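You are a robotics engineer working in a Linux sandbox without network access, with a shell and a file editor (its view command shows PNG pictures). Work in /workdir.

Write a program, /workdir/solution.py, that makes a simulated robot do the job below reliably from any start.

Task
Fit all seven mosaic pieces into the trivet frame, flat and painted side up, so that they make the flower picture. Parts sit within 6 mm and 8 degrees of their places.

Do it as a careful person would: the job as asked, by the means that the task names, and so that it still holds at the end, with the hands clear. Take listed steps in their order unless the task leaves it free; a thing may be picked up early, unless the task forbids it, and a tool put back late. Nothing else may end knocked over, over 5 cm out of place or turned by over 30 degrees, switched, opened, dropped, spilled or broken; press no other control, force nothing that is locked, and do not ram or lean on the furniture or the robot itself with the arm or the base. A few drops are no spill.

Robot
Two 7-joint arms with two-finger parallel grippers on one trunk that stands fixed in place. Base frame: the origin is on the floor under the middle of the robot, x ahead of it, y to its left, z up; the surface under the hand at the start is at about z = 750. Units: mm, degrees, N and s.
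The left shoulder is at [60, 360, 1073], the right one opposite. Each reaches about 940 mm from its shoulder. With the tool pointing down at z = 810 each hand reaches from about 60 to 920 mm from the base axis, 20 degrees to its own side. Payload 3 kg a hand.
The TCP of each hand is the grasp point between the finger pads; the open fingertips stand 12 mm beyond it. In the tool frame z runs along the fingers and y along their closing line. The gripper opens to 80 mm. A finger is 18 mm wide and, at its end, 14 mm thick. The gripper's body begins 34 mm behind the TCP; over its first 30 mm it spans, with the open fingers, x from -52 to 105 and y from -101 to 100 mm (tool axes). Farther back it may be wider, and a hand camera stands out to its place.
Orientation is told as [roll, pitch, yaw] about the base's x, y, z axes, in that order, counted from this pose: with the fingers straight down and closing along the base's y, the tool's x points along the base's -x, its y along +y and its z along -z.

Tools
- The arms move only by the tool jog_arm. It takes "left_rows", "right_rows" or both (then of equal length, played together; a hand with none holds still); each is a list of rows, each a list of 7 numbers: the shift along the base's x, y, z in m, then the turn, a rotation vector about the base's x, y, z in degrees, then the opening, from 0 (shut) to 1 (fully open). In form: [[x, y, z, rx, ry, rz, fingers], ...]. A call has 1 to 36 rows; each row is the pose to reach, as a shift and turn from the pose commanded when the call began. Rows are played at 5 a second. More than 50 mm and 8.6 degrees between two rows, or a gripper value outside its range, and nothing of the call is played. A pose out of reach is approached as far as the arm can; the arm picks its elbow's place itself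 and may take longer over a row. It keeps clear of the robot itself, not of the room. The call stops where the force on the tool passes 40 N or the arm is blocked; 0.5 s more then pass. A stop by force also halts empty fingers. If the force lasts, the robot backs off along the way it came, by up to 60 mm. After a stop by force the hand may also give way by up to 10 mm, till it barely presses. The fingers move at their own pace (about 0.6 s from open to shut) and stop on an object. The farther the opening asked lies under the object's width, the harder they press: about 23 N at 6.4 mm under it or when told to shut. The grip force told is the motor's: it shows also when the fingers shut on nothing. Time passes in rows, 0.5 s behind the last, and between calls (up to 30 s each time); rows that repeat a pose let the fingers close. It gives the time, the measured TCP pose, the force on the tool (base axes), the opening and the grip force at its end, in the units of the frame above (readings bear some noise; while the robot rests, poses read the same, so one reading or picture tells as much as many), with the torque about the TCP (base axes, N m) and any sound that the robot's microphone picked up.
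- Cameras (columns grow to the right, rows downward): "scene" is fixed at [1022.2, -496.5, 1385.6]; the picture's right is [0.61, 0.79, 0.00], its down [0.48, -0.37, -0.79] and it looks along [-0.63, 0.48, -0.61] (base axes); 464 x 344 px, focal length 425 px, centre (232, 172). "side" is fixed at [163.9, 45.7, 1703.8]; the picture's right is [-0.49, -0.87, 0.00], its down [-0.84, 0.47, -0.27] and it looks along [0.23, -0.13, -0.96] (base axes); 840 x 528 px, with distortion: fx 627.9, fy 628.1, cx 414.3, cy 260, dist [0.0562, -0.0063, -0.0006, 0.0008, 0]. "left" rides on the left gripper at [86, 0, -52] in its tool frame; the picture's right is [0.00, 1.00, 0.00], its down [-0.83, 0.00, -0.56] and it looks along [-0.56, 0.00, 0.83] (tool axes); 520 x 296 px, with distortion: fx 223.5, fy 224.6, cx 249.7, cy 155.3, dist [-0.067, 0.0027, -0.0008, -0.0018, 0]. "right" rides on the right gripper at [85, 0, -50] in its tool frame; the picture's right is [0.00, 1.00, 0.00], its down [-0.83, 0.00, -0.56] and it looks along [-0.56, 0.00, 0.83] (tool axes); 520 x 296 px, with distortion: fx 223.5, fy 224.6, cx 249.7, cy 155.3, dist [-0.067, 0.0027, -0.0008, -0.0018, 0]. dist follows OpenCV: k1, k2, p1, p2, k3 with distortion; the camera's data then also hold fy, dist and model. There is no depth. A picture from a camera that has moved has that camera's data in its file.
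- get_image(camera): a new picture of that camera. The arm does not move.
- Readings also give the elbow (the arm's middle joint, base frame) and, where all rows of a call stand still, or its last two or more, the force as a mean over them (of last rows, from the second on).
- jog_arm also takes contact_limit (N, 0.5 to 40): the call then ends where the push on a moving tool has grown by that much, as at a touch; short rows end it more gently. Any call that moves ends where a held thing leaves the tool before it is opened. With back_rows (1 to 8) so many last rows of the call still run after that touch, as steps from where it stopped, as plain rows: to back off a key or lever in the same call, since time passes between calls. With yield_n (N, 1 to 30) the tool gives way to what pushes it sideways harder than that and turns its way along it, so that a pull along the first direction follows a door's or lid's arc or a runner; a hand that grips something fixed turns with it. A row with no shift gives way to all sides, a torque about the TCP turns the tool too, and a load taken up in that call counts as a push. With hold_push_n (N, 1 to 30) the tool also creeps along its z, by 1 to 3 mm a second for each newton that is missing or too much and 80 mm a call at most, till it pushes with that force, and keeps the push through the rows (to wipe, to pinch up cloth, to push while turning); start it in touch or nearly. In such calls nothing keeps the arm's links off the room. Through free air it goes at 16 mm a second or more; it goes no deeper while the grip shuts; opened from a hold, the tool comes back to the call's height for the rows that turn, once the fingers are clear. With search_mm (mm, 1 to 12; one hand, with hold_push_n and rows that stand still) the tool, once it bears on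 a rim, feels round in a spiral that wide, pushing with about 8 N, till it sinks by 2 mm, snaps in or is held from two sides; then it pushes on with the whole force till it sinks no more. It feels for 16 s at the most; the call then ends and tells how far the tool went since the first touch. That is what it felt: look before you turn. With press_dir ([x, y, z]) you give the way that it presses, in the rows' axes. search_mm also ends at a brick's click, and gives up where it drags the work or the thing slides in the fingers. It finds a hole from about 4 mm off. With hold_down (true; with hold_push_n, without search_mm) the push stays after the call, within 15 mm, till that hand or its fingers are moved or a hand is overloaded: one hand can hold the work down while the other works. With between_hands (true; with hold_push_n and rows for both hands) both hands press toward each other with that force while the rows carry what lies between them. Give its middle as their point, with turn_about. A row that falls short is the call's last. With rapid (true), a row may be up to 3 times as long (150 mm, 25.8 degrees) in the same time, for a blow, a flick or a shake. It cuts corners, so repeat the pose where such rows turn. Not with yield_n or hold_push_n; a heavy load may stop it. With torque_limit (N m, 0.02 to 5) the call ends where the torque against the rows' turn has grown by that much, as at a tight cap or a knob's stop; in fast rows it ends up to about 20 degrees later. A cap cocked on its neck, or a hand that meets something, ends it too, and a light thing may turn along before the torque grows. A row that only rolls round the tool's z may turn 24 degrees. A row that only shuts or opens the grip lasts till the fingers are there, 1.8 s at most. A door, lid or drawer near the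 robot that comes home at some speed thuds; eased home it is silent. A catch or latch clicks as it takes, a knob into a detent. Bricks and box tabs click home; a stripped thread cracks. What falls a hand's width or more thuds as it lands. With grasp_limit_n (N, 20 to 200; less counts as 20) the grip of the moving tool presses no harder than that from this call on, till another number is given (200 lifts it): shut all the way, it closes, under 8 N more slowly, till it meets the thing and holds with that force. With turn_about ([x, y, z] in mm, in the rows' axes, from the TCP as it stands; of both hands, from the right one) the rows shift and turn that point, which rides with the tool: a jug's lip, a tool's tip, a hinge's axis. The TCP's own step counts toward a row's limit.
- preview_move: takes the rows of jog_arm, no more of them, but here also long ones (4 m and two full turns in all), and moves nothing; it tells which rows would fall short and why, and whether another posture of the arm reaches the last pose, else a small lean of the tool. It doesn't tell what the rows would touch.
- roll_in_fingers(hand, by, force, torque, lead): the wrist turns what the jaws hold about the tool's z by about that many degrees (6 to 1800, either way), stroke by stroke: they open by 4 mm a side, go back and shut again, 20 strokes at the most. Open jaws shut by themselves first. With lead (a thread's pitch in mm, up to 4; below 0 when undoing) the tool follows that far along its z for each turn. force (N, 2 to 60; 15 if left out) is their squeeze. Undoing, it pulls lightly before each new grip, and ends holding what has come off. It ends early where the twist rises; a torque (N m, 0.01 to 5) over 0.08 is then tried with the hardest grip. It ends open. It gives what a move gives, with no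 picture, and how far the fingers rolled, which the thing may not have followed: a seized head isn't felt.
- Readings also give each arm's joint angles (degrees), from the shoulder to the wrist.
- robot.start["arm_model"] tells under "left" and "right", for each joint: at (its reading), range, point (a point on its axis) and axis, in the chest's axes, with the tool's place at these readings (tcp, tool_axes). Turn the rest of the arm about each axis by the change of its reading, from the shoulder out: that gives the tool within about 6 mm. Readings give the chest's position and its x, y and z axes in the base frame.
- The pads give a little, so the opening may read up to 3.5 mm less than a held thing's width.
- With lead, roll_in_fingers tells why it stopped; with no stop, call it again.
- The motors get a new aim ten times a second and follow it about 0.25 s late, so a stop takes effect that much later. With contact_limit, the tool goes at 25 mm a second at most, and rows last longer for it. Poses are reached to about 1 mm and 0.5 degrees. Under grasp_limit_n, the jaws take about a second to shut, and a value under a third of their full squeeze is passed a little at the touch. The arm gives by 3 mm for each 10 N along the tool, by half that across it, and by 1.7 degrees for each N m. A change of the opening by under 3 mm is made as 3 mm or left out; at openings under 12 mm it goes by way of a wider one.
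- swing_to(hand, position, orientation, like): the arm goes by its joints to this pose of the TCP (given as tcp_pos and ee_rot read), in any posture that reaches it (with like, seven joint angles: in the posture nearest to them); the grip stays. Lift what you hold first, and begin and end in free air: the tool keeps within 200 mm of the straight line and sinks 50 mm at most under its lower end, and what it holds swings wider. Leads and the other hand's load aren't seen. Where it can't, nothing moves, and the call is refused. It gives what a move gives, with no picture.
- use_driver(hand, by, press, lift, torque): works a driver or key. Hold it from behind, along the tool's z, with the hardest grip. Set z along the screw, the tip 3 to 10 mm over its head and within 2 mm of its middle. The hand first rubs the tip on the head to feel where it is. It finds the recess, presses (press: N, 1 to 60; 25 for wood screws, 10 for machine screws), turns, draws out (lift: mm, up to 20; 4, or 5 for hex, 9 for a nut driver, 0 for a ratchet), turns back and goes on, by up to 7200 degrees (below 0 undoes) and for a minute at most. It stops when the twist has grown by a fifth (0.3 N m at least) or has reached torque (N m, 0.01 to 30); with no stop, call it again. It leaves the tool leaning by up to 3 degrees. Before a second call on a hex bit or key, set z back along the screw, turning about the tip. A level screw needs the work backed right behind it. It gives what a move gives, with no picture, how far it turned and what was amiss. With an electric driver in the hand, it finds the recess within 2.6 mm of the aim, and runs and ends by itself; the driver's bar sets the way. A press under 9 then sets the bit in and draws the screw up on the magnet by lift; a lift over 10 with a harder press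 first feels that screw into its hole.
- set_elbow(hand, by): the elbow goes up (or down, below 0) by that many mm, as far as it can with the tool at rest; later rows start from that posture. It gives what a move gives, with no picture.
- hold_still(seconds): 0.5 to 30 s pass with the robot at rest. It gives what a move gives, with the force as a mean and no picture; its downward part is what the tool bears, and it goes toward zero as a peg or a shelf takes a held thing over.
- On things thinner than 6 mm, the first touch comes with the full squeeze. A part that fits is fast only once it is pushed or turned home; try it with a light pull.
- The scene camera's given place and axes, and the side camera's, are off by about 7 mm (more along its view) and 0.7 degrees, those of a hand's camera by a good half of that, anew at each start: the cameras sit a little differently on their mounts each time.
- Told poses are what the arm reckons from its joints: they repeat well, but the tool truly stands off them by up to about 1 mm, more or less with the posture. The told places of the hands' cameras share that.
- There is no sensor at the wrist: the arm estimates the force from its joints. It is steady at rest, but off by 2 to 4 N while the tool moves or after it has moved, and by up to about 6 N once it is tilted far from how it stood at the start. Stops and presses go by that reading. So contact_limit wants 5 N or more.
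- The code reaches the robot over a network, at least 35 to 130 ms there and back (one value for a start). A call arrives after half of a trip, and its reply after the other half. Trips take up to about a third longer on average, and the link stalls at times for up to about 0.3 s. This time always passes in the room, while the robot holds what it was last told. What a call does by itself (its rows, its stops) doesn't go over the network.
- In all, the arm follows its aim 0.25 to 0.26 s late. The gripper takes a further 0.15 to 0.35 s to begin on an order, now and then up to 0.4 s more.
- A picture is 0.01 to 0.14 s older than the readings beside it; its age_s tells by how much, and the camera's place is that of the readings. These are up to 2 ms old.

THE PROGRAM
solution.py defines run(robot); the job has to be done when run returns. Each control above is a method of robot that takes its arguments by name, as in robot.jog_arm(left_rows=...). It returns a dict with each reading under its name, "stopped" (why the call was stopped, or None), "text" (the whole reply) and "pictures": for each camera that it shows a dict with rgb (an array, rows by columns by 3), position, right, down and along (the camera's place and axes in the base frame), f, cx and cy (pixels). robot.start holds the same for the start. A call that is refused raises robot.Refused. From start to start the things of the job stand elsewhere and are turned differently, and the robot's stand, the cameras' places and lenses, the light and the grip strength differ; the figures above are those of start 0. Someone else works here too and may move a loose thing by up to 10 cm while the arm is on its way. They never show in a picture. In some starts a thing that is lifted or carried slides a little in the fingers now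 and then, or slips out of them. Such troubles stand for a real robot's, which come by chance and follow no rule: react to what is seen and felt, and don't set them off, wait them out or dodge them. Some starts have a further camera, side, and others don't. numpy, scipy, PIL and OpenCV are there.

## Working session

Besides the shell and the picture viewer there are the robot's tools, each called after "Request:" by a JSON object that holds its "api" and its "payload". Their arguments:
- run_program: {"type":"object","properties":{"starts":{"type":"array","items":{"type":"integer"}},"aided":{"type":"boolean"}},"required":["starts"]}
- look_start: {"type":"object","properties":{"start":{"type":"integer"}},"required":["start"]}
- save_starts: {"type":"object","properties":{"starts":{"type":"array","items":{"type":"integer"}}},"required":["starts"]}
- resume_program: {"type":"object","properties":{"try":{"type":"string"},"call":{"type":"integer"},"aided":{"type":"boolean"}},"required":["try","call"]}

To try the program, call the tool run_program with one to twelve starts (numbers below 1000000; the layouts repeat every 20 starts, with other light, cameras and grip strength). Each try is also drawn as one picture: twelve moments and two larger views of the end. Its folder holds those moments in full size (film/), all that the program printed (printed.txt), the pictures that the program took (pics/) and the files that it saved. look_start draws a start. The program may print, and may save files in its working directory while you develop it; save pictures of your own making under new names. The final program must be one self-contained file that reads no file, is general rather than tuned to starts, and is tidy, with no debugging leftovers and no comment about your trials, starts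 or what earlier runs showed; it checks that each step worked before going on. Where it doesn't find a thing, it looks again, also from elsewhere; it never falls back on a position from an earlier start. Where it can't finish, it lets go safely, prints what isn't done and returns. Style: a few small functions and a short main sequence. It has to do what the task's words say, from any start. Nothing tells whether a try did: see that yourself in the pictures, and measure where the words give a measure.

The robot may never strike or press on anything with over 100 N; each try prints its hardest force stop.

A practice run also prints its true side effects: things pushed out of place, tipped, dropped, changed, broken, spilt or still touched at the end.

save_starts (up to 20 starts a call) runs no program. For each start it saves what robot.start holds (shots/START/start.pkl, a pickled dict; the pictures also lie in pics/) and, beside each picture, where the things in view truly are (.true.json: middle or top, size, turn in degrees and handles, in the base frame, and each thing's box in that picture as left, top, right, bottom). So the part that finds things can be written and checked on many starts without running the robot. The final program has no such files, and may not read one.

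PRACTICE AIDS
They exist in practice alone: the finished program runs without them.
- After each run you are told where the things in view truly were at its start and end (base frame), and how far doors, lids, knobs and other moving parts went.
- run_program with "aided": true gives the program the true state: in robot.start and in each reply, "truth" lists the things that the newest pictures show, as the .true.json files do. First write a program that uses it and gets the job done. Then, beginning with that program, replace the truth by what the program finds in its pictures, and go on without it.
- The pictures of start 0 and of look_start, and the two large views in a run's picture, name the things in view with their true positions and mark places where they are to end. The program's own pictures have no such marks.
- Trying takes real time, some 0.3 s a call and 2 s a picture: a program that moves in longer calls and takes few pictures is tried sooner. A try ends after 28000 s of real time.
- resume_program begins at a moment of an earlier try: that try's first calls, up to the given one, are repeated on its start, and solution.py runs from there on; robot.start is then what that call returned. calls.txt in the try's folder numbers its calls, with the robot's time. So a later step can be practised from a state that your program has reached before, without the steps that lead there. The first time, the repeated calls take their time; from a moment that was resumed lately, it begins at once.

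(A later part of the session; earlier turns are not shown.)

```bash
cd /workdir && wc -l main.py && sed -n 1,400p main.py
```

```text
1107 main.py
"""Fits the seven mosaic pieces into the trivet frame.

Lengths are in mm and angles in degrees. A pose is a 4x4 matrix. That of a piece lies in the
middle of its painted face, that of the frame in the middle of its rim, and that of a hand at
its TCP, with z pointing back along the fingers and y along their closing line.
"""
from collections import namedtuple
from itertools import islice, product

import cv2
import numpy as np
from numpy.linalg import inv, norm
from scipy import fft
from scipy.optimize import least_squares
from scipy.spatial import ConvexHull
from scipy.spatial.transform import Rotation

TABLE = 750.0                   # height of the table; each hand checks it by touch
THICK = 12.0                    # of the pieces and of the frame
RECESS = 4.0                    # the frame's floor below its rim
INNER, OUTER = 66.5, 79.0       # half widths of the frame
TOP = TABLE + THICK
TIP = 12.5                      # fingertips beyond the TCP
PLAY = 4.0                      # between an opened finger and what it is to hold
DEEP, SHALLOW = 6.0, 4.5        # how far the fingertips reach down the sides of a piece
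REACH = 712.0                   # from a shoulder to its wrist, with a little in hand
LEEWAY = 43.0                   # how far the frame may be slid from where it stood
FRAME = "trivet frame"

# Outlines in the finished picture, in the order of laying: each piece leaves room for the
# fingers that bring the next, and only the centre has to be let go above its place.
OUTLINES = {
    "two dots": [(-65.5, 13.0), (-30.1, 9.2), (-15.1, 27.1), (-24.0, 65.5), (-65.5, 65.5)],
    "three dots": [(12.5, -33.2), (18.4, -65.5), (65.5, -65.5), (65.5, -12.4), (36.9, -8.9)],
    "side petals": [(21.3, 22.2), (37.3, -7.0), (65.5, -10.4), (65.5, 65.5), (47.8, 65.5)],
    "leaves": [(-65.5, -65.5), (-62.1, -65.5), (-21.6, -22.6), (-30.3, 7.4), (-65.5, 11.0)],
    "top petals": [(-13.2, 27.5), (19.5, 23.4), (45.5, 65.5), (-21.9, 65.5)],
    "stem": [(16.5, -65.5), (10.7, -33.9), (-19.8, -23.6), (-59.4, -65.5)],
    "flower centre": [(-28.8, 8.0), (-19.4, -21.4), (11.5, -31.4), (35.1, -7.5), (19.5, 21.5), (-13.5, 25.2)],
}
WHITE, BLUE, PALE, GREEN = (220, 222, 215), (35, 68, 165), (135, 178, 228), (52, 122, 68)
YELLOW, ORANGE, OCHRE, BROWN = (208, 162, 15), (190, 82, 35), (120, 115, 90), (105, 80, 60)
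SQUARE = np.array([(-1.0, -1), (1, -1), (1, 1), (-1, 1)])

# How far a fit may take a pose from where it was expected: x, y, z, then turns about them.
SHIFTING = (2, 2, 0.02, 0.02, 0.02, 0.03)
FLAT = (20, 20, 0.3, 0.15, 0.15, 20)
LEVEL = (20, 20, 10, 0.3, 0.3, 20)
FREE = (20, 20, 10, 8, 8, 20)
# Rounds of looks over the left half of the table, as x, y and yaw; the right half mirrors them.
OUTLOOKS = [[(520, 200, 0), (740, 200, 0)], [(620, 20, -50), (620, 360, -50)],
            [(470, 60, -20), (790, 60, -20), (620, 300, -90)]]
# The ways a fallen piece may lie, as its height over the table, its bearing and its tilt.
LEANS = [(0, 0, 0), (10, 0, 0), (20, 0, 0), *product([10], range(0, 360, 60), (17, 32))]
CELLS = 256                     # along each side of a plan view

Edges = namedtuple("Edges", "points normals colours faces probes outline")
Grips = namedtuple("Grips", "poses widths costs")
Part = namedtuple("Part", "outline home edges grips")
Sighting = namedtuple("Sighting", "pose score outline points pixels normals")
Plan = namedtuple("Plan", "cost arm grip target")


    """A step didn't work out and is to be planned anew."""


class Stuck(Exception):
    """The job can't be finished."""


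# ---------------------------------------------------------------------------- geometry

def pose_at(x=0.0, y=0.0, z=0.0, yaw=0.0, pitch=0.0, roll=0.0):
    pose = np.eye(4)
    pose[:3, :3] = Rotation.from_euler("xyz", [roll, pitch, yaw], degrees=True).as_matrix()
    pose[:3, 3] = x, y, z
    return pose


def nudged(pose, step):
    """The pose shifted by step[:3] and turned about its origin by the vector step[3:]."""
    new = pose.copy()
    new[:3, 3] += step[:3]
    new[:3, :3] = Rotation.from_rotvec(step[3:], degrees=True).as_matrix() @ pose[:3, :3]
    return new


def step_between(old, new):
    turn = Rotation.from_matrix(new[:3, :3] @ old[:3, :3].T).as_rotvec(degrees=True)
    return np.r_[new[:3, 3] - old[:3, 3], turn]


def shifted(pose, x=0.0, y=0.0, z=0.0):
    new = pose.copy()
    new[:3, 3] += x, y, z
    return new


def yaw_of(pose):
    return np.degrees(np.arctan2(pose[..., 1, 0] - pose[..., 0, 1], pose[..., 0, 0] + pose[..., 1, 1]))


def tilt_of(pose):
    return np.degrees(np.arccos(np.clip(pose[2, 2], -1, 1)))


def levelled(pose, z):
    return pose_at(pose[0, 3], pose[1, 3], z, yaw_of(pose))


def in_space(points, z=0.0):
    return np.column_stack([points, np.full(len(points), z)])


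def apply(pose, points):
    return points @ pose[:3, :3].T + pose[:3, 3]


def sides(polygon):
    """Outward normals of a counter-clockwise polygon's sides, and their offsets."""
    run = np.roll(polygon, -1, axis=0) - polygon
    normals = run[:, ::-1] * (1, -1) / norm(run, axis=1, keepdims=True)
    return normals, (normals * polygon).sum(1)


def outside(polygon, points):
    """How far points lie outside a convex polygon; negative inside."""
    normals, offsets = sides(polygon)
    return (points[..., :2] @ normals.T - offsets).max(-1)


def gap(one, other):
    """The room between two convex polygons; negative where they overlap."""
    (normals, offsets), (other_normals, other_offsets) = sides(one), sides(other)
    return max((other @ normals.T - offsets).min(0).max(),
               (one @ other_normals.T - other_offsets).min(0).max())


def walk(polygon, spacing):
    """Evenly spaced points round a polygon, with the outward normal at each."""
    ring = np.vstack([polygon, polygon[:1]])
    ends = np.r_[0, np.cumsum(norm(np.diff(ring, axis=0), axis=1))]
    way = np.arange(spacing / 2, ends[-1], spacing)
    points = np.column_stack([np.interp(way, ends, column) for column in ring.T])
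    return points, sides(polygon)[0][np.searchsorted(ends, way) - 1]


def prism(pose, polygon, low, high):
    """The bounding planes of a solid, as rows that are negative inside it."""
    normals, offsets = sides(polygon)
    walls = np.column_stack([in_space(normals), -offsets])
    return np.vstack([walls, (0, 0, 1, -high), (0, 0, -1, low)]) @ inv(pose)


# ---------------------------------------------------------------------------- the mosaic

def stroke(base, tip, widths):
    """A brush stroke from base to tip, with these half widths along it."""
    run = np.subtract(tip, base)
    spine = base + np.linspace(0, 1, len(widths))[:, None] * run
    across = np.outer(widths, (run[1], -run[0])) / norm(run)
    return np.vstack([spine + across, (spine - across)[::-1]])


def leaf(base, tip, width):
    return stroke(base, tip, 0.01 + width * np.sin(np.pi * np.linspace(0, 1, 21) ** 1.29))


def polar(radius, angle):
    return radius * np.array([np.cos(np.radians(angle)), np.sin(np.radians(angle))]).T


def disc(middle, radius):
    return middle + polar(radius, np.arange(0, 360, 10))


def painting():
    """The flower picture as polygons with their colours, from the lowest coat up."""
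    heart = np.array([10.63, 14.64])
    stem = [(5.6, 4.4), (-2.7, -14.6), (-13.2, -29.1), (-30.5, -42.4), (-49.2, -49.2)]
    leaves = [((-7.7, -22.7), (-38.1, -17.3)), ((-7.7, -22.7), (15.6, -42.2)),
              ((-26.5, -39.9), (-39.6, -21.5)), ((-26.5, -39.9), (-4.6, -44.5))]
    petals = [(80, 6.8, 39.8, 9.25, BLUE), (80, 11.7, 32.1, 3.0, PALE), (102.5, 26.5, 41.2, 2.1, ORANGE)]
    dots = [(-43.9, 44.1), (-46.5, 26.7), (46.5, -26.6), (45.1, -42.6), (30.5, -46.6)]
    coats = [(SQUARE * 61.8, BLUE), (SQUARE * 59.1, WHITE)]
    coats += [(stroke(a, b, (1.1, 1.1)), GREEN) for a, b in zip(stem, stem[1:])]
    coats += [(leaf(a, b, 5.9), GREEN) for a, b in leaves]
    coats += [(leaf(heart + polar(base, angle + turn), heart + polar(tip, angle + turn), width), colour)
              for angle, base, tip, width, colour in petals for turn in range(0, 360, 45)]
    coats += [(disc(heart, 11.4), YELLOW), (disc(heart, 4.7), ORANGE)]
    return coats + [(disc(dot, 3.7), OCHRE) for dot in dots]


def colour_at(coats, points):
    colours = np.tile(np.float32(WHITE), (len(points), 1))
    for polygon, colour in coats:
        colours[outside(polygon, points) < 0] = colour
    return colours


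def piece_edges(outline, middle, coats):
    """Points on the outline and on the paint's borders, with the step in colour at each."""
    walks = [walk(polygon, 1.2) for polygon in [outline] + [coat[0] for coat in coats]]
    points, normals = (np.vstack(part) for part in zip(*walks))
    rim = np.arange(len(points)) < len(walks[0][0])
    inner, deeper, outer, farther = (colour_at(coats, points + k * normals) for k in (-0.3, -1.4, 0.3, 1.4))
    outer[rim] = farther[rim] = BROWN
    keep = (inner == deeper).all(1) & (outer == farther).all(1) & (norm(outer - inner, axis=1) > 60)
    keep &= np.where(rim, norm(points[:, None] - outline, axis=2).min(1) > 2, outside(outline, points) < -1.5)
    points, step = in_space(points[keep] - middle), (outer - inner)[keep]
    return Edges(points, in_space(normals[keep]), step / norm(step, axis=1, keepdims=True),
                 np.tile((0.0, 0, 1), (len(points), 1)), points + (0, 0, 0.5), rim[keep])


def frame_edges():
    """Where the light floor ends: at the foot of the far walls, at the lip of the near ones."""
    points, normals = walk(SQUARE * INNER, 1.5)
    keep = np.abs(points).min(1) < INNER - 6
    points, normals = points[keep], in_space(normals[keep])
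    probes = in_space(points, 0.5 - RECESS) - 6 * normals
    colours = np.full((2 * len(points), 3), -3 ** -0.5)
    return Edges(np.vstack([in_space(points, -RECESS), in_space(points)]), np.vstack([normals] * 2), colours,
                 np.vstack([-normals, normals]), np.vstack([probes] * 2), np.ones(len(colours), bool))


def grips_on(outline):
    """Ways to hold a piece: one pad flat on a side, the other on a corner or a near-parallel side."""
    points, normals = walk(outline, 0.25)
    for (normal, offset), centre in product(zip(*sides(outline)), range(-20, 21, 2)):
        along = np.array([normal[1], -normal[0]])
        slide, depth = points @ along - centre, offset - points @ normal
        flat = slide[(np.abs(slide) < 8.5) & (depth < 0.01)]
        if len(flat) * 0.25 < 12:
            continue
        far = np.argmax(np.where(np.abs(slide) < 8.5, depth, 0))
        slant = np.degrees(np.arccos(np.clip(-normals[far] @ normal, -1, 1))) * (abs(slide[far]) > 6.5)
        if depth[far] < 80 - 2 * PLAY and slant < 20 and flat.min() - 0.5 < slide[far] < flat.max() + 0.5:
            pose = pose_at(*(centre * along + (offset - depth[far] / 2) * normal),
                           yaw=np.degrees(np.arctan2(along[1], along[0])))
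            cost = slant / 3 + abs(centre) / 2 + abs(centre + slide[far]) / 4 + (68 - len(flat)) / 10
            for turn, pitch, down in product((0, 180), (0, 15, -15, 30), (DEEP, SHALLOW)):
                rise = TIP * np.cos(np.radians(pitch)) + 9 * np.sin(np.radians(abs(pitch))) - down
                yield (pose @ pose_at(z=rise, yaw=turn, pitch=pitch), depth[far],
                       cost + 1.5 * abs(pitch) + 3 * (DEEP - down))


def rail_grips():
    """Ways to hold the frame, with one finger on each side of a rail."""
    for rail, slide, turn in product(range(0, 360, 90), (0, -25, 25), (0, 180)):
        pose = pose_at(yaw=rail) @ pose_at(slide, (INNER + OUTER) / 2, TIP - RECESS + 0.8, turn)
        yield pose, OUTER - INNER, abs(slide) / 10


def stacked(grips):
    return Grips(*map(np.array, zip(*grips)))


def make_piece(corners):
    outline = np.array(corners)
    moments = cv2.moments(outline.astype(np.float32))
    middle = np.array([moments["m10"], moments["m01"]]) / moments["m00"]
    return Part(outline - middle, pose_at(*middle, THICK - RECESS), piece_edges(outline, middle, painting()),
                stacked(grips_on(outline - middle)))


PIECES = {name: make_piece(corners) for name, corners in OUTLINES.items()}
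PARTS = {FRAME: Part(SQUARE * OUTER, None, frame_edges(), stacked(rail_grips())), **PIECES}


def footprint(name, pose):
    return apply(pose, in_space(PARTS[name].outline))[:, :2]


def joined(parts):
    """The edges of several things, given with their poses, as those of one."""
    moved = [Edges(apply(pose, e.points), e.normals @ pose[:3, :3].T, e.colours,
                   e.faces @ pose[:3, :3].T, apply(pose, e.probes), e.outline) for e, pose in parts]
    return Edges(*map(np.concatenate, zip(*moved)))


# ---------------------------------------------------------------------------- seeing

class Picture:
    def __init__(self, data, pose, fingers):
        self.lens, self.pose, self.fingers = data, pose, fingers
        self.rgb = cv2.GaussianBlur(data["rgb"].astype(np.float32), (0, 0), 0.6)

    def project(self, points):
        local = (points - self.pose[:3, 3]) @ self.pose[:3, :3]
        x, y = np.clip(local[:, :2] / np.maximum(local[:, 2:], 1), -3, 3).T
        k1, k2, p1, p2, k3 = self.lens.get("dist", np.zeros(5))
        r = x * x + y * y
        radial = 1 + r * (k1 + r * (k2 + r * k3))
        u = x * radial + 2 * p1 * x * y + p2 * (r + 2 * x * x)
        v = y * radial + 2 * p2 * x * y + p1 * (r + 2 * y * y)
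        focal = self.lens["f"], self.lens.get("fy", self.lens["f"])
        return np.column_stack([u, v]) * focal + (self.lens["cx"], self.lens["cy"])

    def colours(self, pixels):
        return cv2.remap(self.rgb, pixels.astype(np.float32), None, cv2.INTER_LINEAR, None, cv2.BORDER_REPLICATE)

    def shows(self, points, solids=()):
        """Which points lie in the picture, with neither a finger nor a solid in front."""
        pixels = self.project(points)
        shown = ((pixels > 3) & (pixels < np.subtract(self.rgb.shape[1::-1], 4))).all(1)
        for planes in [*solids, *self.fingers]:
            here, there = points @ planes[:, :3].T + planes[:, 3], planes @ self.pose[:, 3]
            crossing = here / (here - there + 1e-9)
            enters = np.where(here >= there, crossing, 0).max(1).clip(0)
            shown &= enters >= np.where(here < there, crossing, 1).min(1).clip(None, 1)
        return shown

    def visible(self, edges, pose, solids):
        placed = joined([(edges, pose)])
        facing = ((self.pose[:3, 3] - placed.points) * placed.faces).sum(1) > 0
        shown = facing & self.shows(placed.points, solids) & self.shows(placed.probes, solids)
        return Edges(*(column[shown] for column in edges))

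    def match(self, edges, pose, reach):
        """For each edge point the pixel within reach where its step in colour is strongest."""
        def pixels_of(points):
            return self.project(apply(pose, points))
        pixels = pixels_of(edges.points)
        run = pixels_of(edges.points + 0.1 * np.cross((0, 0, 1), edges.normals)) - pixels
        normals = run[:, ::-1] * (1, -1) / (norm(run, axis=1, keepdims=True) + 1e-9)
        scale = 10 * ((pixels_of(edges.points + 0.1 * edges.normals) - pixels) * normals).sum(1)
        normals *= np.sign(scale)[:, None]
        span = np.maximum(reach * np.abs(scale), 1.5)
        shifts = np.arange(-np.ceil(span.max()) - 1, np.ceil(span.max()) + 1.1, 0.5)
        profile = self.colours(pixels[:, None] + shifts[:, None] * normals[:, None])
        slope = ((profile[:, 2:] - profile[:, :-2]) * edges.colours[:, None]).sum(2)
        before, here, after, shifts = slope[:, :-2], slope[:, 1:-1], slope[:, 2:], shifts[2:-2]
        peaks = np.where((here >= before) & (here > after) & (np.abs(shifts) <= span[:, None]), here, 0)
        best = np.arange(len(pixels)), peaks.argmax(1)
        bend = np.minimum(before + after - 2 * here, -1e-6)
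        shift = (shifts + 0.25 * (before - after) / bend)[best]
        return pixels + shift[:, None] * normals, normals, peaks[best] > 9, span

    def misfit(self, pose, points, pixels, normals):
        return ((self.project(apply(pose, points)) - pixels) * normals).sum(1)

    def fit(self, edges, start, freedom, solids=(), reaches=(3, 3, 2, 1.5, 1, 0.7, 0.5)):
        """Draws a pose onto the edges in the picture; None if too little of the thing is in view."""
        step, prior = np.zeros(6), np.diag(0.3 / np.square(freedom))
        for reach in reaches:
            pose = nudged(start, step)
            shown = self.visible(edges, pose, solids)
            if len(shown.points) < 60 or shown.outline.sum() < 30:
                return None
            pixels, normals, found, span = self.match(shown, pose, reach)
            matches = shown.points[found], pixels[found], normals[found]
            errors = self.misfit(pose, *matches)
            slopes = np.column_stack([self.misfit(nudged(start, step + small), *matches) - errors
                                      for small in 0.01 * np.eye(6)]) / 0.01
            change = np.zeros(6)
            for _ in range(3):
                weighted = slopes.T / (1 + np.square((errors + slopes @ change) / (span[found] / 3)))
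                change = -np.linalg.solve(weighted @ slopes + prior, weighted @ errors + prior @ step)
            step += change
        good = found.copy()
        good[found] = np.abs(errors + slopes @ change) < 0.7
        return Sighting(nudged(start, step), good.mean(), good[shown.outline].mean(),
                        shown.points[good], pixels[good], normals[good])

    def fit_rim(self, frame, solids):
        """Draws the frame onto the outer edge of its rim; also tells how clearly that edge shows."""
        across, shifts = np.linspace(-10, 10, 101), np.linspace(-6, 6, 61)
        strip = in_space(np.stack(np.meshgrid(across, np.linspace(-9, 9, 13)), -1).reshape(-1, 2))
        steps = np.stack(np.meshgrid(shifts, shifts, shifts[::2] / 3), -1).reshape(-1, 3)
        votes = np.zeros((4, len(steps)))
        for side, along in product(range(4), range(-50, 51, 20)):
            points = apply(frame @ pose_at(yaw=90 * side) @ pose_at(OUTER, along), strip)
            if self.shows(points[50::101] + (0, 0, 0.5), solids).all():
                slope = np.gradient(self.colours(self.project(points).reshape(13, 101, 2)).mean(0), axis=0)
                sharpness = np.sqrt(norm(4 * slope - 3 * slope.mean(1, keepdims=True), axis=1))
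                moves = steps @ (*polar(1, 90 * side), -np.radians(along))
                votes[side] += np.interp(moves, across, sharpness - np.median(sharpness))
        best = votes.sum(0).argmax()
        x, y, yaw = steps[best]
        return frame @ pose_at(x, y, 0, yaw), votes[:, best]

    def plan_view(self, plane, grain):
        """Directions of the edges on a plane, as seen from straight above it."""
        steps = grain * (np.arange(CELLS) - CELLS // 2)
        grid = np.stack(np.meshgrid(steps, steps), -1)
        points = apply(plane, in_space(grid.reshape(-1, 2)))
        light = self.colours(self.project(points).reshape(grid.shape)).min(2)
        down, across = np.gradient(cv2.GaussianBlur(light, (0, 0), 0.8))
        slopes = (across + 1j * down) / np.sqrt(across ** 2 + down ** 2 + 60)
        return slopes * self.shows(points).reshape(CELLS, CELLS), grid

    def search(self, edges, plane, radius):
        """The few poses on a plane, and near its origin, that suit the picture best."""
        grain = np.clip(norm((self.pose - plane)[:3, 3]) / 130, 1.2, 2.2)
        view, grid = self.plan_view(plane @ pose_at(z=edges.points[:, 2].mean()), grain)
        spectrum, turns = fft.fft2(view.astype(np.complex64)), range(0, 360, 6)
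        scores = np.array([fft.ifft2(spectrum * fft.fft2(stencil(edges, turn, grain)).conj()).real
                           for turn in turns])
        best = scores.max(0) * (norm(grid, axis=2) < radius)
```

```bash
cd /workdir && sed -n 400,800p main.py
```

```text
        best = scores.max(0) * (norm(grid, axis=2) < radius)
        for _ in range(4):
            cell = np.unravel_index(best.argmax(), best.shape)
            yield plane @ pose_at(*grid[cell], 0, turns[scores[:, cell[0], cell[1]].argmax()])
            best[norm(grid - grid[cell], axis=2) < 8] = 0


def stencil(edges, turn, grain):
    """A shape's edge directions, dark to light, drawn as Picture.plan_view gives them."""
    turned = joined([(edges, pose_at(yaw=turn))])
    columns, rows = np.round(turned.points[:, :2] / grain).astype(int).T
    drawn = np.zeros((CELLS, CELLS), np.complex64)
    np.add.at(drawn, (rows, columns), turned.normals @ (1, 1j, 0) * edges.colours.sum(1).clip(-1, 1))
    return drawn


def convincing(sighting):
    """Glare can wash the paint out, so the outline alone may be enough."""
    return sighting is not None and (sighting.score > 0.68 or sighting.outline > 0.8)


def merit(sighting):
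    return sighting.score + sighting.outline if sighting else 0.0


# ---------------------------------------------------------------------------- the hands

def hand_hull():
    """Points on the underside of the fingers and the body, and the way each moves as the jaws open."""
    tip = walk(SQUARE * (9, 7) + (0, 7), 3.2)[0]
    finger = np.vstack([in_space(tip, -TIP), in_space(tip * 1.05, 0.0)])
    body = in_space(np.array(list(product(range(-105, 53, 26), range(-100, 101, 25)))), 34.0)
    points = np.vstack([finger, finger * (1, -1, 1), body])
    return points, np.outer(np.repeat([0.5, -0.5, 0], [len(finger), len(finger), len(body)]), (0, 1, 0))


class Hand:
    """An arm with its gripper and its camera."""

    def __init__(self, robot, name, side):
        self.robot, self.name, self.side = robot, name, side
        self.shoulder = np.add(robot.start["chest position"], (60, 360 * side, 0))
        self.reading, self.opening = robot.start, 80.0
        self.height_error, self.mount, self.calibrated = 0.0, np.eye(4), False
        self.held = None            # the name of what the fingers hold
        self.load = None            # its pose, counted from the TCP
        self.source = None          # the hand's pose when it took that up
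        self.aim = self.pose()

    def pose(self):
        x, y, z = self.reading[self.name + "_tcp_pos"]
        return pose_at(x, y, z - self.height_error, *self.reading[self.name + "_ee_rot"][::-1])

    def width(self):
        return self.reading[self.name + "_width"]

    def holds_piece(self):
        return self.held in PIECES and self.width() > 25

    def stretch(self, poses):
        """How far the arm has to reach from shoulder to wrist."""
        axis = poses[..., :3, 2]
        wrist = poses[..., :3, 3] + 207 * axis - self.shoulder
        along = (wrist * axis).sum(-1)
        return np.hypot(along, np.sqrt(np.square(wrist).sum(-1) - along ** 2) - 88)

    def twist(self, poses):
        """How far the last joint stands from the middle of its range."""
        bearing = np.arctan2(poses[..., 1, 3] - self.shoulder[1], poses[..., 0, 3] - self.shoulder[0])
        return (yaw_of(poses) - np.degrees(bearing) + 42 * self.side + 180) % 360 - 180

    def effort(self, poses):
        """Grows as the arm nears the end of its range, and is infinite beyond."""
        stretch, twist = self.stretch(poses), np.abs(self.twist(poses))
        within = (stretch < REACH) & (twist < 150) & (poses[..., 1, 3] * self.side > -200)
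        return np.where(within, np.maximum(stretch - REACH + 40, 0) / 10 + np.maximum(twist - 110, 0) / 10, np.inf)

    def path(self, target, stride):
        """Poses on the straight way to the target, turning the way round that the wrist allows."""
        turn = yaw_of(target) - yaw_of(self.aim)
        turn += 360 * np.round((self.twist(target) - self.twist(self.aim) - turn) / 360)
        first, last = (step_between(pose_at(yaw=yaw_of(pose)), pose) for pose in (self.aim, target))
        count = int(max(norm((last - first)[:3]) / stride, (abs(turn) + norm((last - first)[3:])) / 8)) + 1
        shares = [*np.linspace(0, 1, count + 1)[1:], 1]
        return [nudged(pose_at(yaw=yaw_of(self.aim) + share * turn), first + share * (last - first))
                for share in shares]

    def play(self, poses, **limits):
        """Runs through the poses and tells whether the hand got to the last."""
        steps = [step_between(self.aim, pose) for pose in poses]
        rows = [[*map(float, step[:3] / 1000), *map(float, step[3:]), float(self.opening / 80)] for step in steps]
        self.reading = self.robot.jog_arm(**{self.name + "_rows": rows}, **limits)
        error = step_between(poses[-1], self.pose())
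        arrived = not self.reading["stopped"] and norm(error) < 3
        self.aim = nudged(poses[-1], 0.25 * error) if arrived else self.pose()
        return arrived

    def move(self, target, stride=40, **limits):
        poses = self.path(target, stride)
        return all(self.play(poses[at:at + 20], **limits) for at in range(0, len(poses), 20))

    def go(self, target, stride=40):
        if not self.move(target, stride):
            raise Again(f"The {self.name} hand didn't get there: {self.reading['stopped'] or 'it fell short'}.")

    def ease(self, target):
        """Moves slowly till the target or a touch, and tells how far above the target it ended."""
        self.move(target, 3, contact_limit=6)
        return self.pose()[2, 3] - target[2, 3]

    def set_jaws(self, opening):
        self.opening = opening
        self.play([self.aim] * 5)

    def look(self):
        data = self.robot.get_image(camera=self.name)["pictures"][self.name]
        told = np.eye(4)
        told[:3] = np.column_stack([data[key] for key in ("right", "down", "along", "position")])
        fingers = [prism(self.pose(), SQUARE * (x, y) + (0, side * (self.width() / 2 + y - 1)), low, high)
                   for side in (-1, 1) for x, y, low, high in ((10, 9, -13, 8), (12, 15, 8, 45))]
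        return Picture(data, shifted(told, z=-self.height_error) @ self.mount, fingers)

    def glances(self):
        """A picture from where the hand is, then others from either side, out of any glare."""
        start = self.aim
        yield self.look()
        for turn in (60, -60):
            pose = nudged(start, np.array([0, 0, 0, 0, 0, turn]))
            if self.effort(pose) < np.inf:
                self.go(pose)
                yield self.look()

    def look_at(self, point, distance, yaw, pitches=(20, 10, 0)):
        """A picture of the point from that distance and side; None if the arm doesn't reach there."""
        back = pose_at(86 - 0.563 * distance, 0, 0.826 * distance - 52)
        for pitch in pitches:
            pose = pose_at(*point, yaw * self.side, pitch) @ back
            if self.effort(pose) < np.inf:
                self.opening = 80
                self.go(pose)
                return self.look()
        return None

    def touch(self, point):
        """Brings the shut fingertips down on a piece, and tells how far above the point they met it."""
        pose = shifted(pose_at(*point), z=TIP)
        self.opening = 0
        self.go(shifted(pose, z=40))
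        height = self.ease(shifted(pose, z=-8)) - 8
        if not -5 < height < 15:
            raise Again(f"The {self.name} hand didn't feel a piece where it was seen.")
        return height

    def park(self):
        rest = pose_at(380, 430 * self.side, 1060)
        return norm(step_between(self.aim, rest)) < 10 or self.move(rest)


# ---------------------------------------------------------------------------- the bench

class Bench:
    """The two hands, and what is known of the things on the table."""

    def __init__(self, robot):
        self.hands = Hand(robot, "left", 1), Hand(robot, "right", -1)
        self.poses = {}             # of the frame and the loose pieces
        self.laid = {}              # of the pieces that sit in their places, counted from the frame
        self.facing = -90.0         # the frame's yaw; to begin with, the picture faces the robot
        self.origin = None          # where the frame stood at first
        self.zone = None            # the stretch of table on which the things lay at first
        self.shunned = []           # spots in it where something unseen stands
        self.attempt = None         # the thing being moved, with its plan
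        self.doubts = {name: np.zeros((2, len(part.grips.costs))) for name, part in PARTS.items()}

    def call(self, hand):
        """Clears the other hand out of the way."""
        if not self.hands[hand is self.hands[0]].park():
            raise Again(f"The {hand.name} hand has no free way.")
        return hand

    def views(self, point, distance, pitches):
        """Pictures of a point from side after side, beginning with the hand that is at work."""
        for hand in sorted(self.hands, key=lambda hand: hand.aim[2, 3]):
            now = yaw_of(hand.aim) * hand.side
            for yaw in sorted(range(45, -181, -45), key=lambda yaw: abs((yaw - now + 180) % 360 - 180)):
                if picture := self.call(hand).look_at(point, distance, yaw, pitches):
                    yield picture

    def loose(self):
        return [name for name in PIECES if name not in self.laid]

    def strays(self):
        """The loose pieces that don't lie flat on the bare table, the highest first."""
        frame = footprint(FRAME, self.poses[FRAME])
        heights = {name: pose[2, 3] for name, pose in self.poses.items() if name != FRAME
                   and (pose[2, 3] > TOP + 3 or tilt_of(pose) > 5 or gap(frame, footprint(name, pose)) < -8)}
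        return sorted(heights, key=heights.get, reverse=True)

    def things(self, but=None, **changed):
        poses = {**self.poses, **changed}
        if FRAME in poses:
            poses.update({name: poses[FRAME] @ seat for name, seat in self.laid.items()})
        return {name: pose for name, pose in poses.items() if name != but}

    def place(self, name):
        return self.poses[FRAME] @ PIECES[name].home

    def set_frame(self, pose):
        """All sides of the frame look alike, so the one that is nearest to facing as before is kept."""
        self.poses[FRAME] = levelled(pose, TOP) @ pose_at(yaw=90 * np.round((self.facing - yaw_of(pose)) / 90))
        self.facing = yaw_of(self.poses[FRAME])

    def note(self, name, pose):
        """Counts a piece as laid if it lies flat in its place, leaving room for those to come."""
        seat = inv(self.poses[FRAME]) @ pose
        error = np.abs(step_between(PIECES[name].home, seat))
        roomy = all(gap(footprint(name, seat), footprint(other, PIECES[other].home)) > 0.3
                    for other in self.loose() if other != name)
        self.forget(name)
        if roomy and norm(error[:2]) < 4 and error[5] < 5 and error[2] < 1.6 and tilt_of(seat) < 2.5:
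            self.laid[name] = levelled(seat, THICK - RECESS)
        else:
            self.poses[name] = pose

    def forget(self, name):
        self.poses.pop(name, None)
        self.laid.pop(name, None)

    def lose(self, name):
        self.forget(name)
        raise Again(f"The {name} isn't seen where it was expected.")

    def edges(self, name):
        """A thing's edges. Those of the frame take in the pieces laid in it."""
        seats = self.laid if name == FRAME else {}
        return joined([(PARTS[part].edges, seat) for part, seat in {name: np.eye(4), **seats}.items()])

    def solids(self, name, pose):
        """What may hide a thing at that pose."""
        return [prism(there, PIECES[other].outline, -THICK, -1)
                for other, there in self.things(name, **{name: pose}).items() if other != FRAME]

    def spot(self, picture, name, guess, freedom=FREE, radius=30, leans=()):
        """The best sighting of a thing near the guess, or lying there in one of these ways; else None."""
        def fit(start):
            return picture.fit(self.edges(name), start, freedom, self.solids(name, start))
        seen = fit(guess)
        for plane in [guess, *(pose_at(*guess[:2, 3], TOP + z, yaw, tilt) for z, yaw, tilt in leans)]:
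            if merit(seen) < 1.7:
                seen = max([seen, *map(fit, picture.search(self.edges(name), plane, radius))], key=merit)
        return seen if merit(seen) > 1.15 else None

    def locate(self, name, pictures):
        """Takes a loose piece's pose from the first picture that shows it."""
        for picture in pictures:
            if seen := self.spot(picture, name, self.poses[name]):
                self.poses[name] = seen.pose
                return
        self.lose(name)

    def gaps(self, name, pose):
        """The room between a piece at that pose and each other piece and rail."""
        rail = in_space(SQUARE * ((OUTER - INNER) / 2, OUTER) + ((OUTER + INNER) / 2, 0))
        others = [apply(self.poses[FRAME] @ pose_at(yaw=turn), rail)[:, :2] for turn in range(0, 360, 90)]
        others += [footprint(other, there) for other, there in self.things(name).items() if other != FRAME]
        return np.array([gap(footprint(name, pose), other) for other in others])

    def headroom(self, name, pose):
        """For each grip on a thing at that pose, how far the opened hand stays above all else."""
        grips, (points, spread) = PARTS[name].grips, hand_hull()
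        points = points + spread * (grips.widths + 2 * PLAY)[:, None, None]
        tools = pose @ grips.poses
        points = points @ tools[:, :3, :3].transpose(0, 2, 1) + tools[:, None, :3, 3]
        room = points[..., 2] - TABLE
        for other, there in self.things(name).items():
            local = apply(inv(there), points)
            beyond = outside(PARTS[other].outline, local)
            height = local[..., 2] + RECESS * (other == FRAME) * (beyond < INNER - OUTER - 1.5)
            room = np.where(beyond < 1.5, np.minimum(room, height), room)
        return room.min(1)

    def efforts(self, name, pose):
        return np.array([hand.effort(pose @ PARTS[name].grips.poses) for hand in self.hands])

    def taking(self, name):
        """The cost of taking a thing, for each arm and grip."""
        pose = self.poses[name]
        costs = self.efforts(name, pose) + PARTS[name].grips.costs + self.doubts[name]
        return np.where((self.headroom(name, pose) > 0.3) & (self.doubts[name] < 20), costs, np.inf)

    def drops(self, name):
        """For each grip, how far above its place a piece has to be let go."""
        return np.maximum(0.7 - self.headroom(name, self.place(name)), 0)

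    def laying(self, name):
        """The cost of laying a piece in its place, for each arm and grip."""
        drops = self.drops(name)
        return self.efforts(name, self.place(name)) + np.where(drops < 7.5, 4 * drops, np.inf)

    def free_spots(self, name, kept_clear=()):
        """Poses on the table at which a piece has room for fingers all round."""
        grid = np.mgrid[tuple(slice(low, high, 20) for low, high in zip(self.zone.min(0), self.zone.max(0)))]
        taken = [footprint(other, pose) for other, pose in self.things(name).items()] + self.shunned
        for yaw in range(0, 360, 30):
            rims = grid.reshape(2, -1).T[:, None] + walk(footprint(name, pose_at(yaw=yaw)), 6)[0]
            free = outside(self.zone, rims).max(1) < 3
            for polygon in [*taken, *kept_clear]:
                free &= outside(polygon, rims).min(1) > 22
            yield from (pose_at(x, y, TOP, yaw) for x, y in grid.reshape(2, -1).T[free])


def cheapest(costs, target=None):
    arm, grip = np.unravel_index(costs.argmin(), costs.shape)
    return Plan(costs[arm, grip], arm, grip, target)


def plan_aside(bench, name, onward, kept_clear=()):
    """The best way to move a piece to a free spot, given the costs of each grip from there on."""
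    taking, plans = bench.taking(name), [Plan(np.inf, 0, 0, None)]
    for spot in bench.free_spots(name, kept_clear):
        efforts = bench.efforts(name, spot)
        way = norm(spot[:3, 3] - bench.poses[name][:3, 3]) + norm(spot[:3, 3] - bench.poses[FRAME][:3, 3])
        plans.append(cheapest(taking + efforts + (efforts + onward).min() + way / 100 + 12, spot))
    return min(plans, key=lambda plan: plan.cost)


def plan_piece(bench, name):
    """Straight into its place if one hand can do that well, else by way of a spot on the table."""
    laying = bench.laying(name)
    onward = laying + PARTS[name].grips.costs + bench.doubts[name]
    direct = cheapest(bench.taking(name) + laying)
    if direct.cost < onward.min() + 12:
        return direct
    return min(direct, plan_aside(bench, name, onward), key=lambda plan: plan.cost)


def plan_slide(bench, name):
    """Where to slide a piece that fingers can't get round: into its place, or out into the open."""
    pose, options = bench.poses[name], []
    if norm((pose - bench.place(name))[:2, 3]) < 10:
        return snug(bench, name)
    least, farthest = np.minimum(bench.gaps(name, pose), 1) - 0.5, max(outside(bench.zone, pose[:3, 3]), -10)
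    for angle in range(0, 360, 15):
        for distance in range(3, 70, 3):
            target = shifted(pose, *polar(distance, angle))
            gaps = bench.gaps(name, target)
            if (gaps < least).any() or outside(bench.zone, target[:3, 3]) > farthest:
                break
            inside = -outside(bench.zone, footprint(name, target)).max()
            options.append((np.exp(-np.r_[gaps, inside] / 10).sum() + distance / 300, target))
    if not options:
        raise Stuck(f"The {name} can't be taken or slid.")
    return min(options, key=lambda option: option[0])[1]


def entry(bench, name):
    """The pose near its place at which a piece keeps well off the walls and its neighbours."""
    def pose(step):
        return bench.place(name) @ pose_at(*step[:2], 0, step[2])

    def risks(step):
        return np.r_[np.exp(-bench.gaps(name, pose(step)) / 2), step * (0.1, 0.1, 0.3)]
    return pose(least_squares(risks, np.zeros(3), bounds=(-2.5, 2.5)).x)


def snug(bench, name):
    """Its place, but right against the walls that a piece borders on."""
    walls = np.trunc(np.divide(OUTLINES[name], 65)).sum(0).clip(-1, 1)
    return bench.place(name) @ pose_at(*1.2 * walls)


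def in_the_way(bench, region):
    return [name for name, pose in bench.poses.items() if name != FRAME and gap(region, footprint(name, pose)) < 8]


def hull(polygons):
    points = np.vstack(polygons)
    return points[ConvexHull(points).vertices]


def plan_frame(bench):
    """A pose close by at which all places in the frame are in reach, and the table swept on the way."""
    frame, options = bench.poses[FRAME], []
    points = [bench.origin + polar(*way) for way in product(np.linspace(0, LEEWAY, 5), range(105, 256, 15))]
    for point in [frame[:2, 3], *points]:
        pose, way = pose_at(*point, TOP, yaw_of(frame)), norm(point - frame[:2, 3])
        tools = np.array([shifted(pose @ PIECES[name].home, z=TIP - DEEP) for name in bench.loose()])
        stretch = np.minimum(*(hand.stretch(tools) for hand in bench.hands)).max()
        swept = hull([footprint(FRAME, frame), footprint(FRAME, pose)])
        bother = (way > 0) * (3 + way / 10 + 8 * len(in_the_way(bench, swept)))
        options.append((max(stretch - REACH + 4, 0) + bother, pose, swept))
    return min(options, key=lambda option: option[0])[1:]


# ---------------------------------------------------------------------------- finding the things

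def sightings(bench, hand, turn):
    """All that looks like the frame or a loose piece in one round of pictures, with its name."""
    for x, y, yaw in OUTLOOKS[turn % len(OUTLOOKS)]:
        middle = pose_at(x, y * hand.side, TOP)
        if picture := bench.call(hand).look_at(middle[:3, 3], 290, yaw):
```

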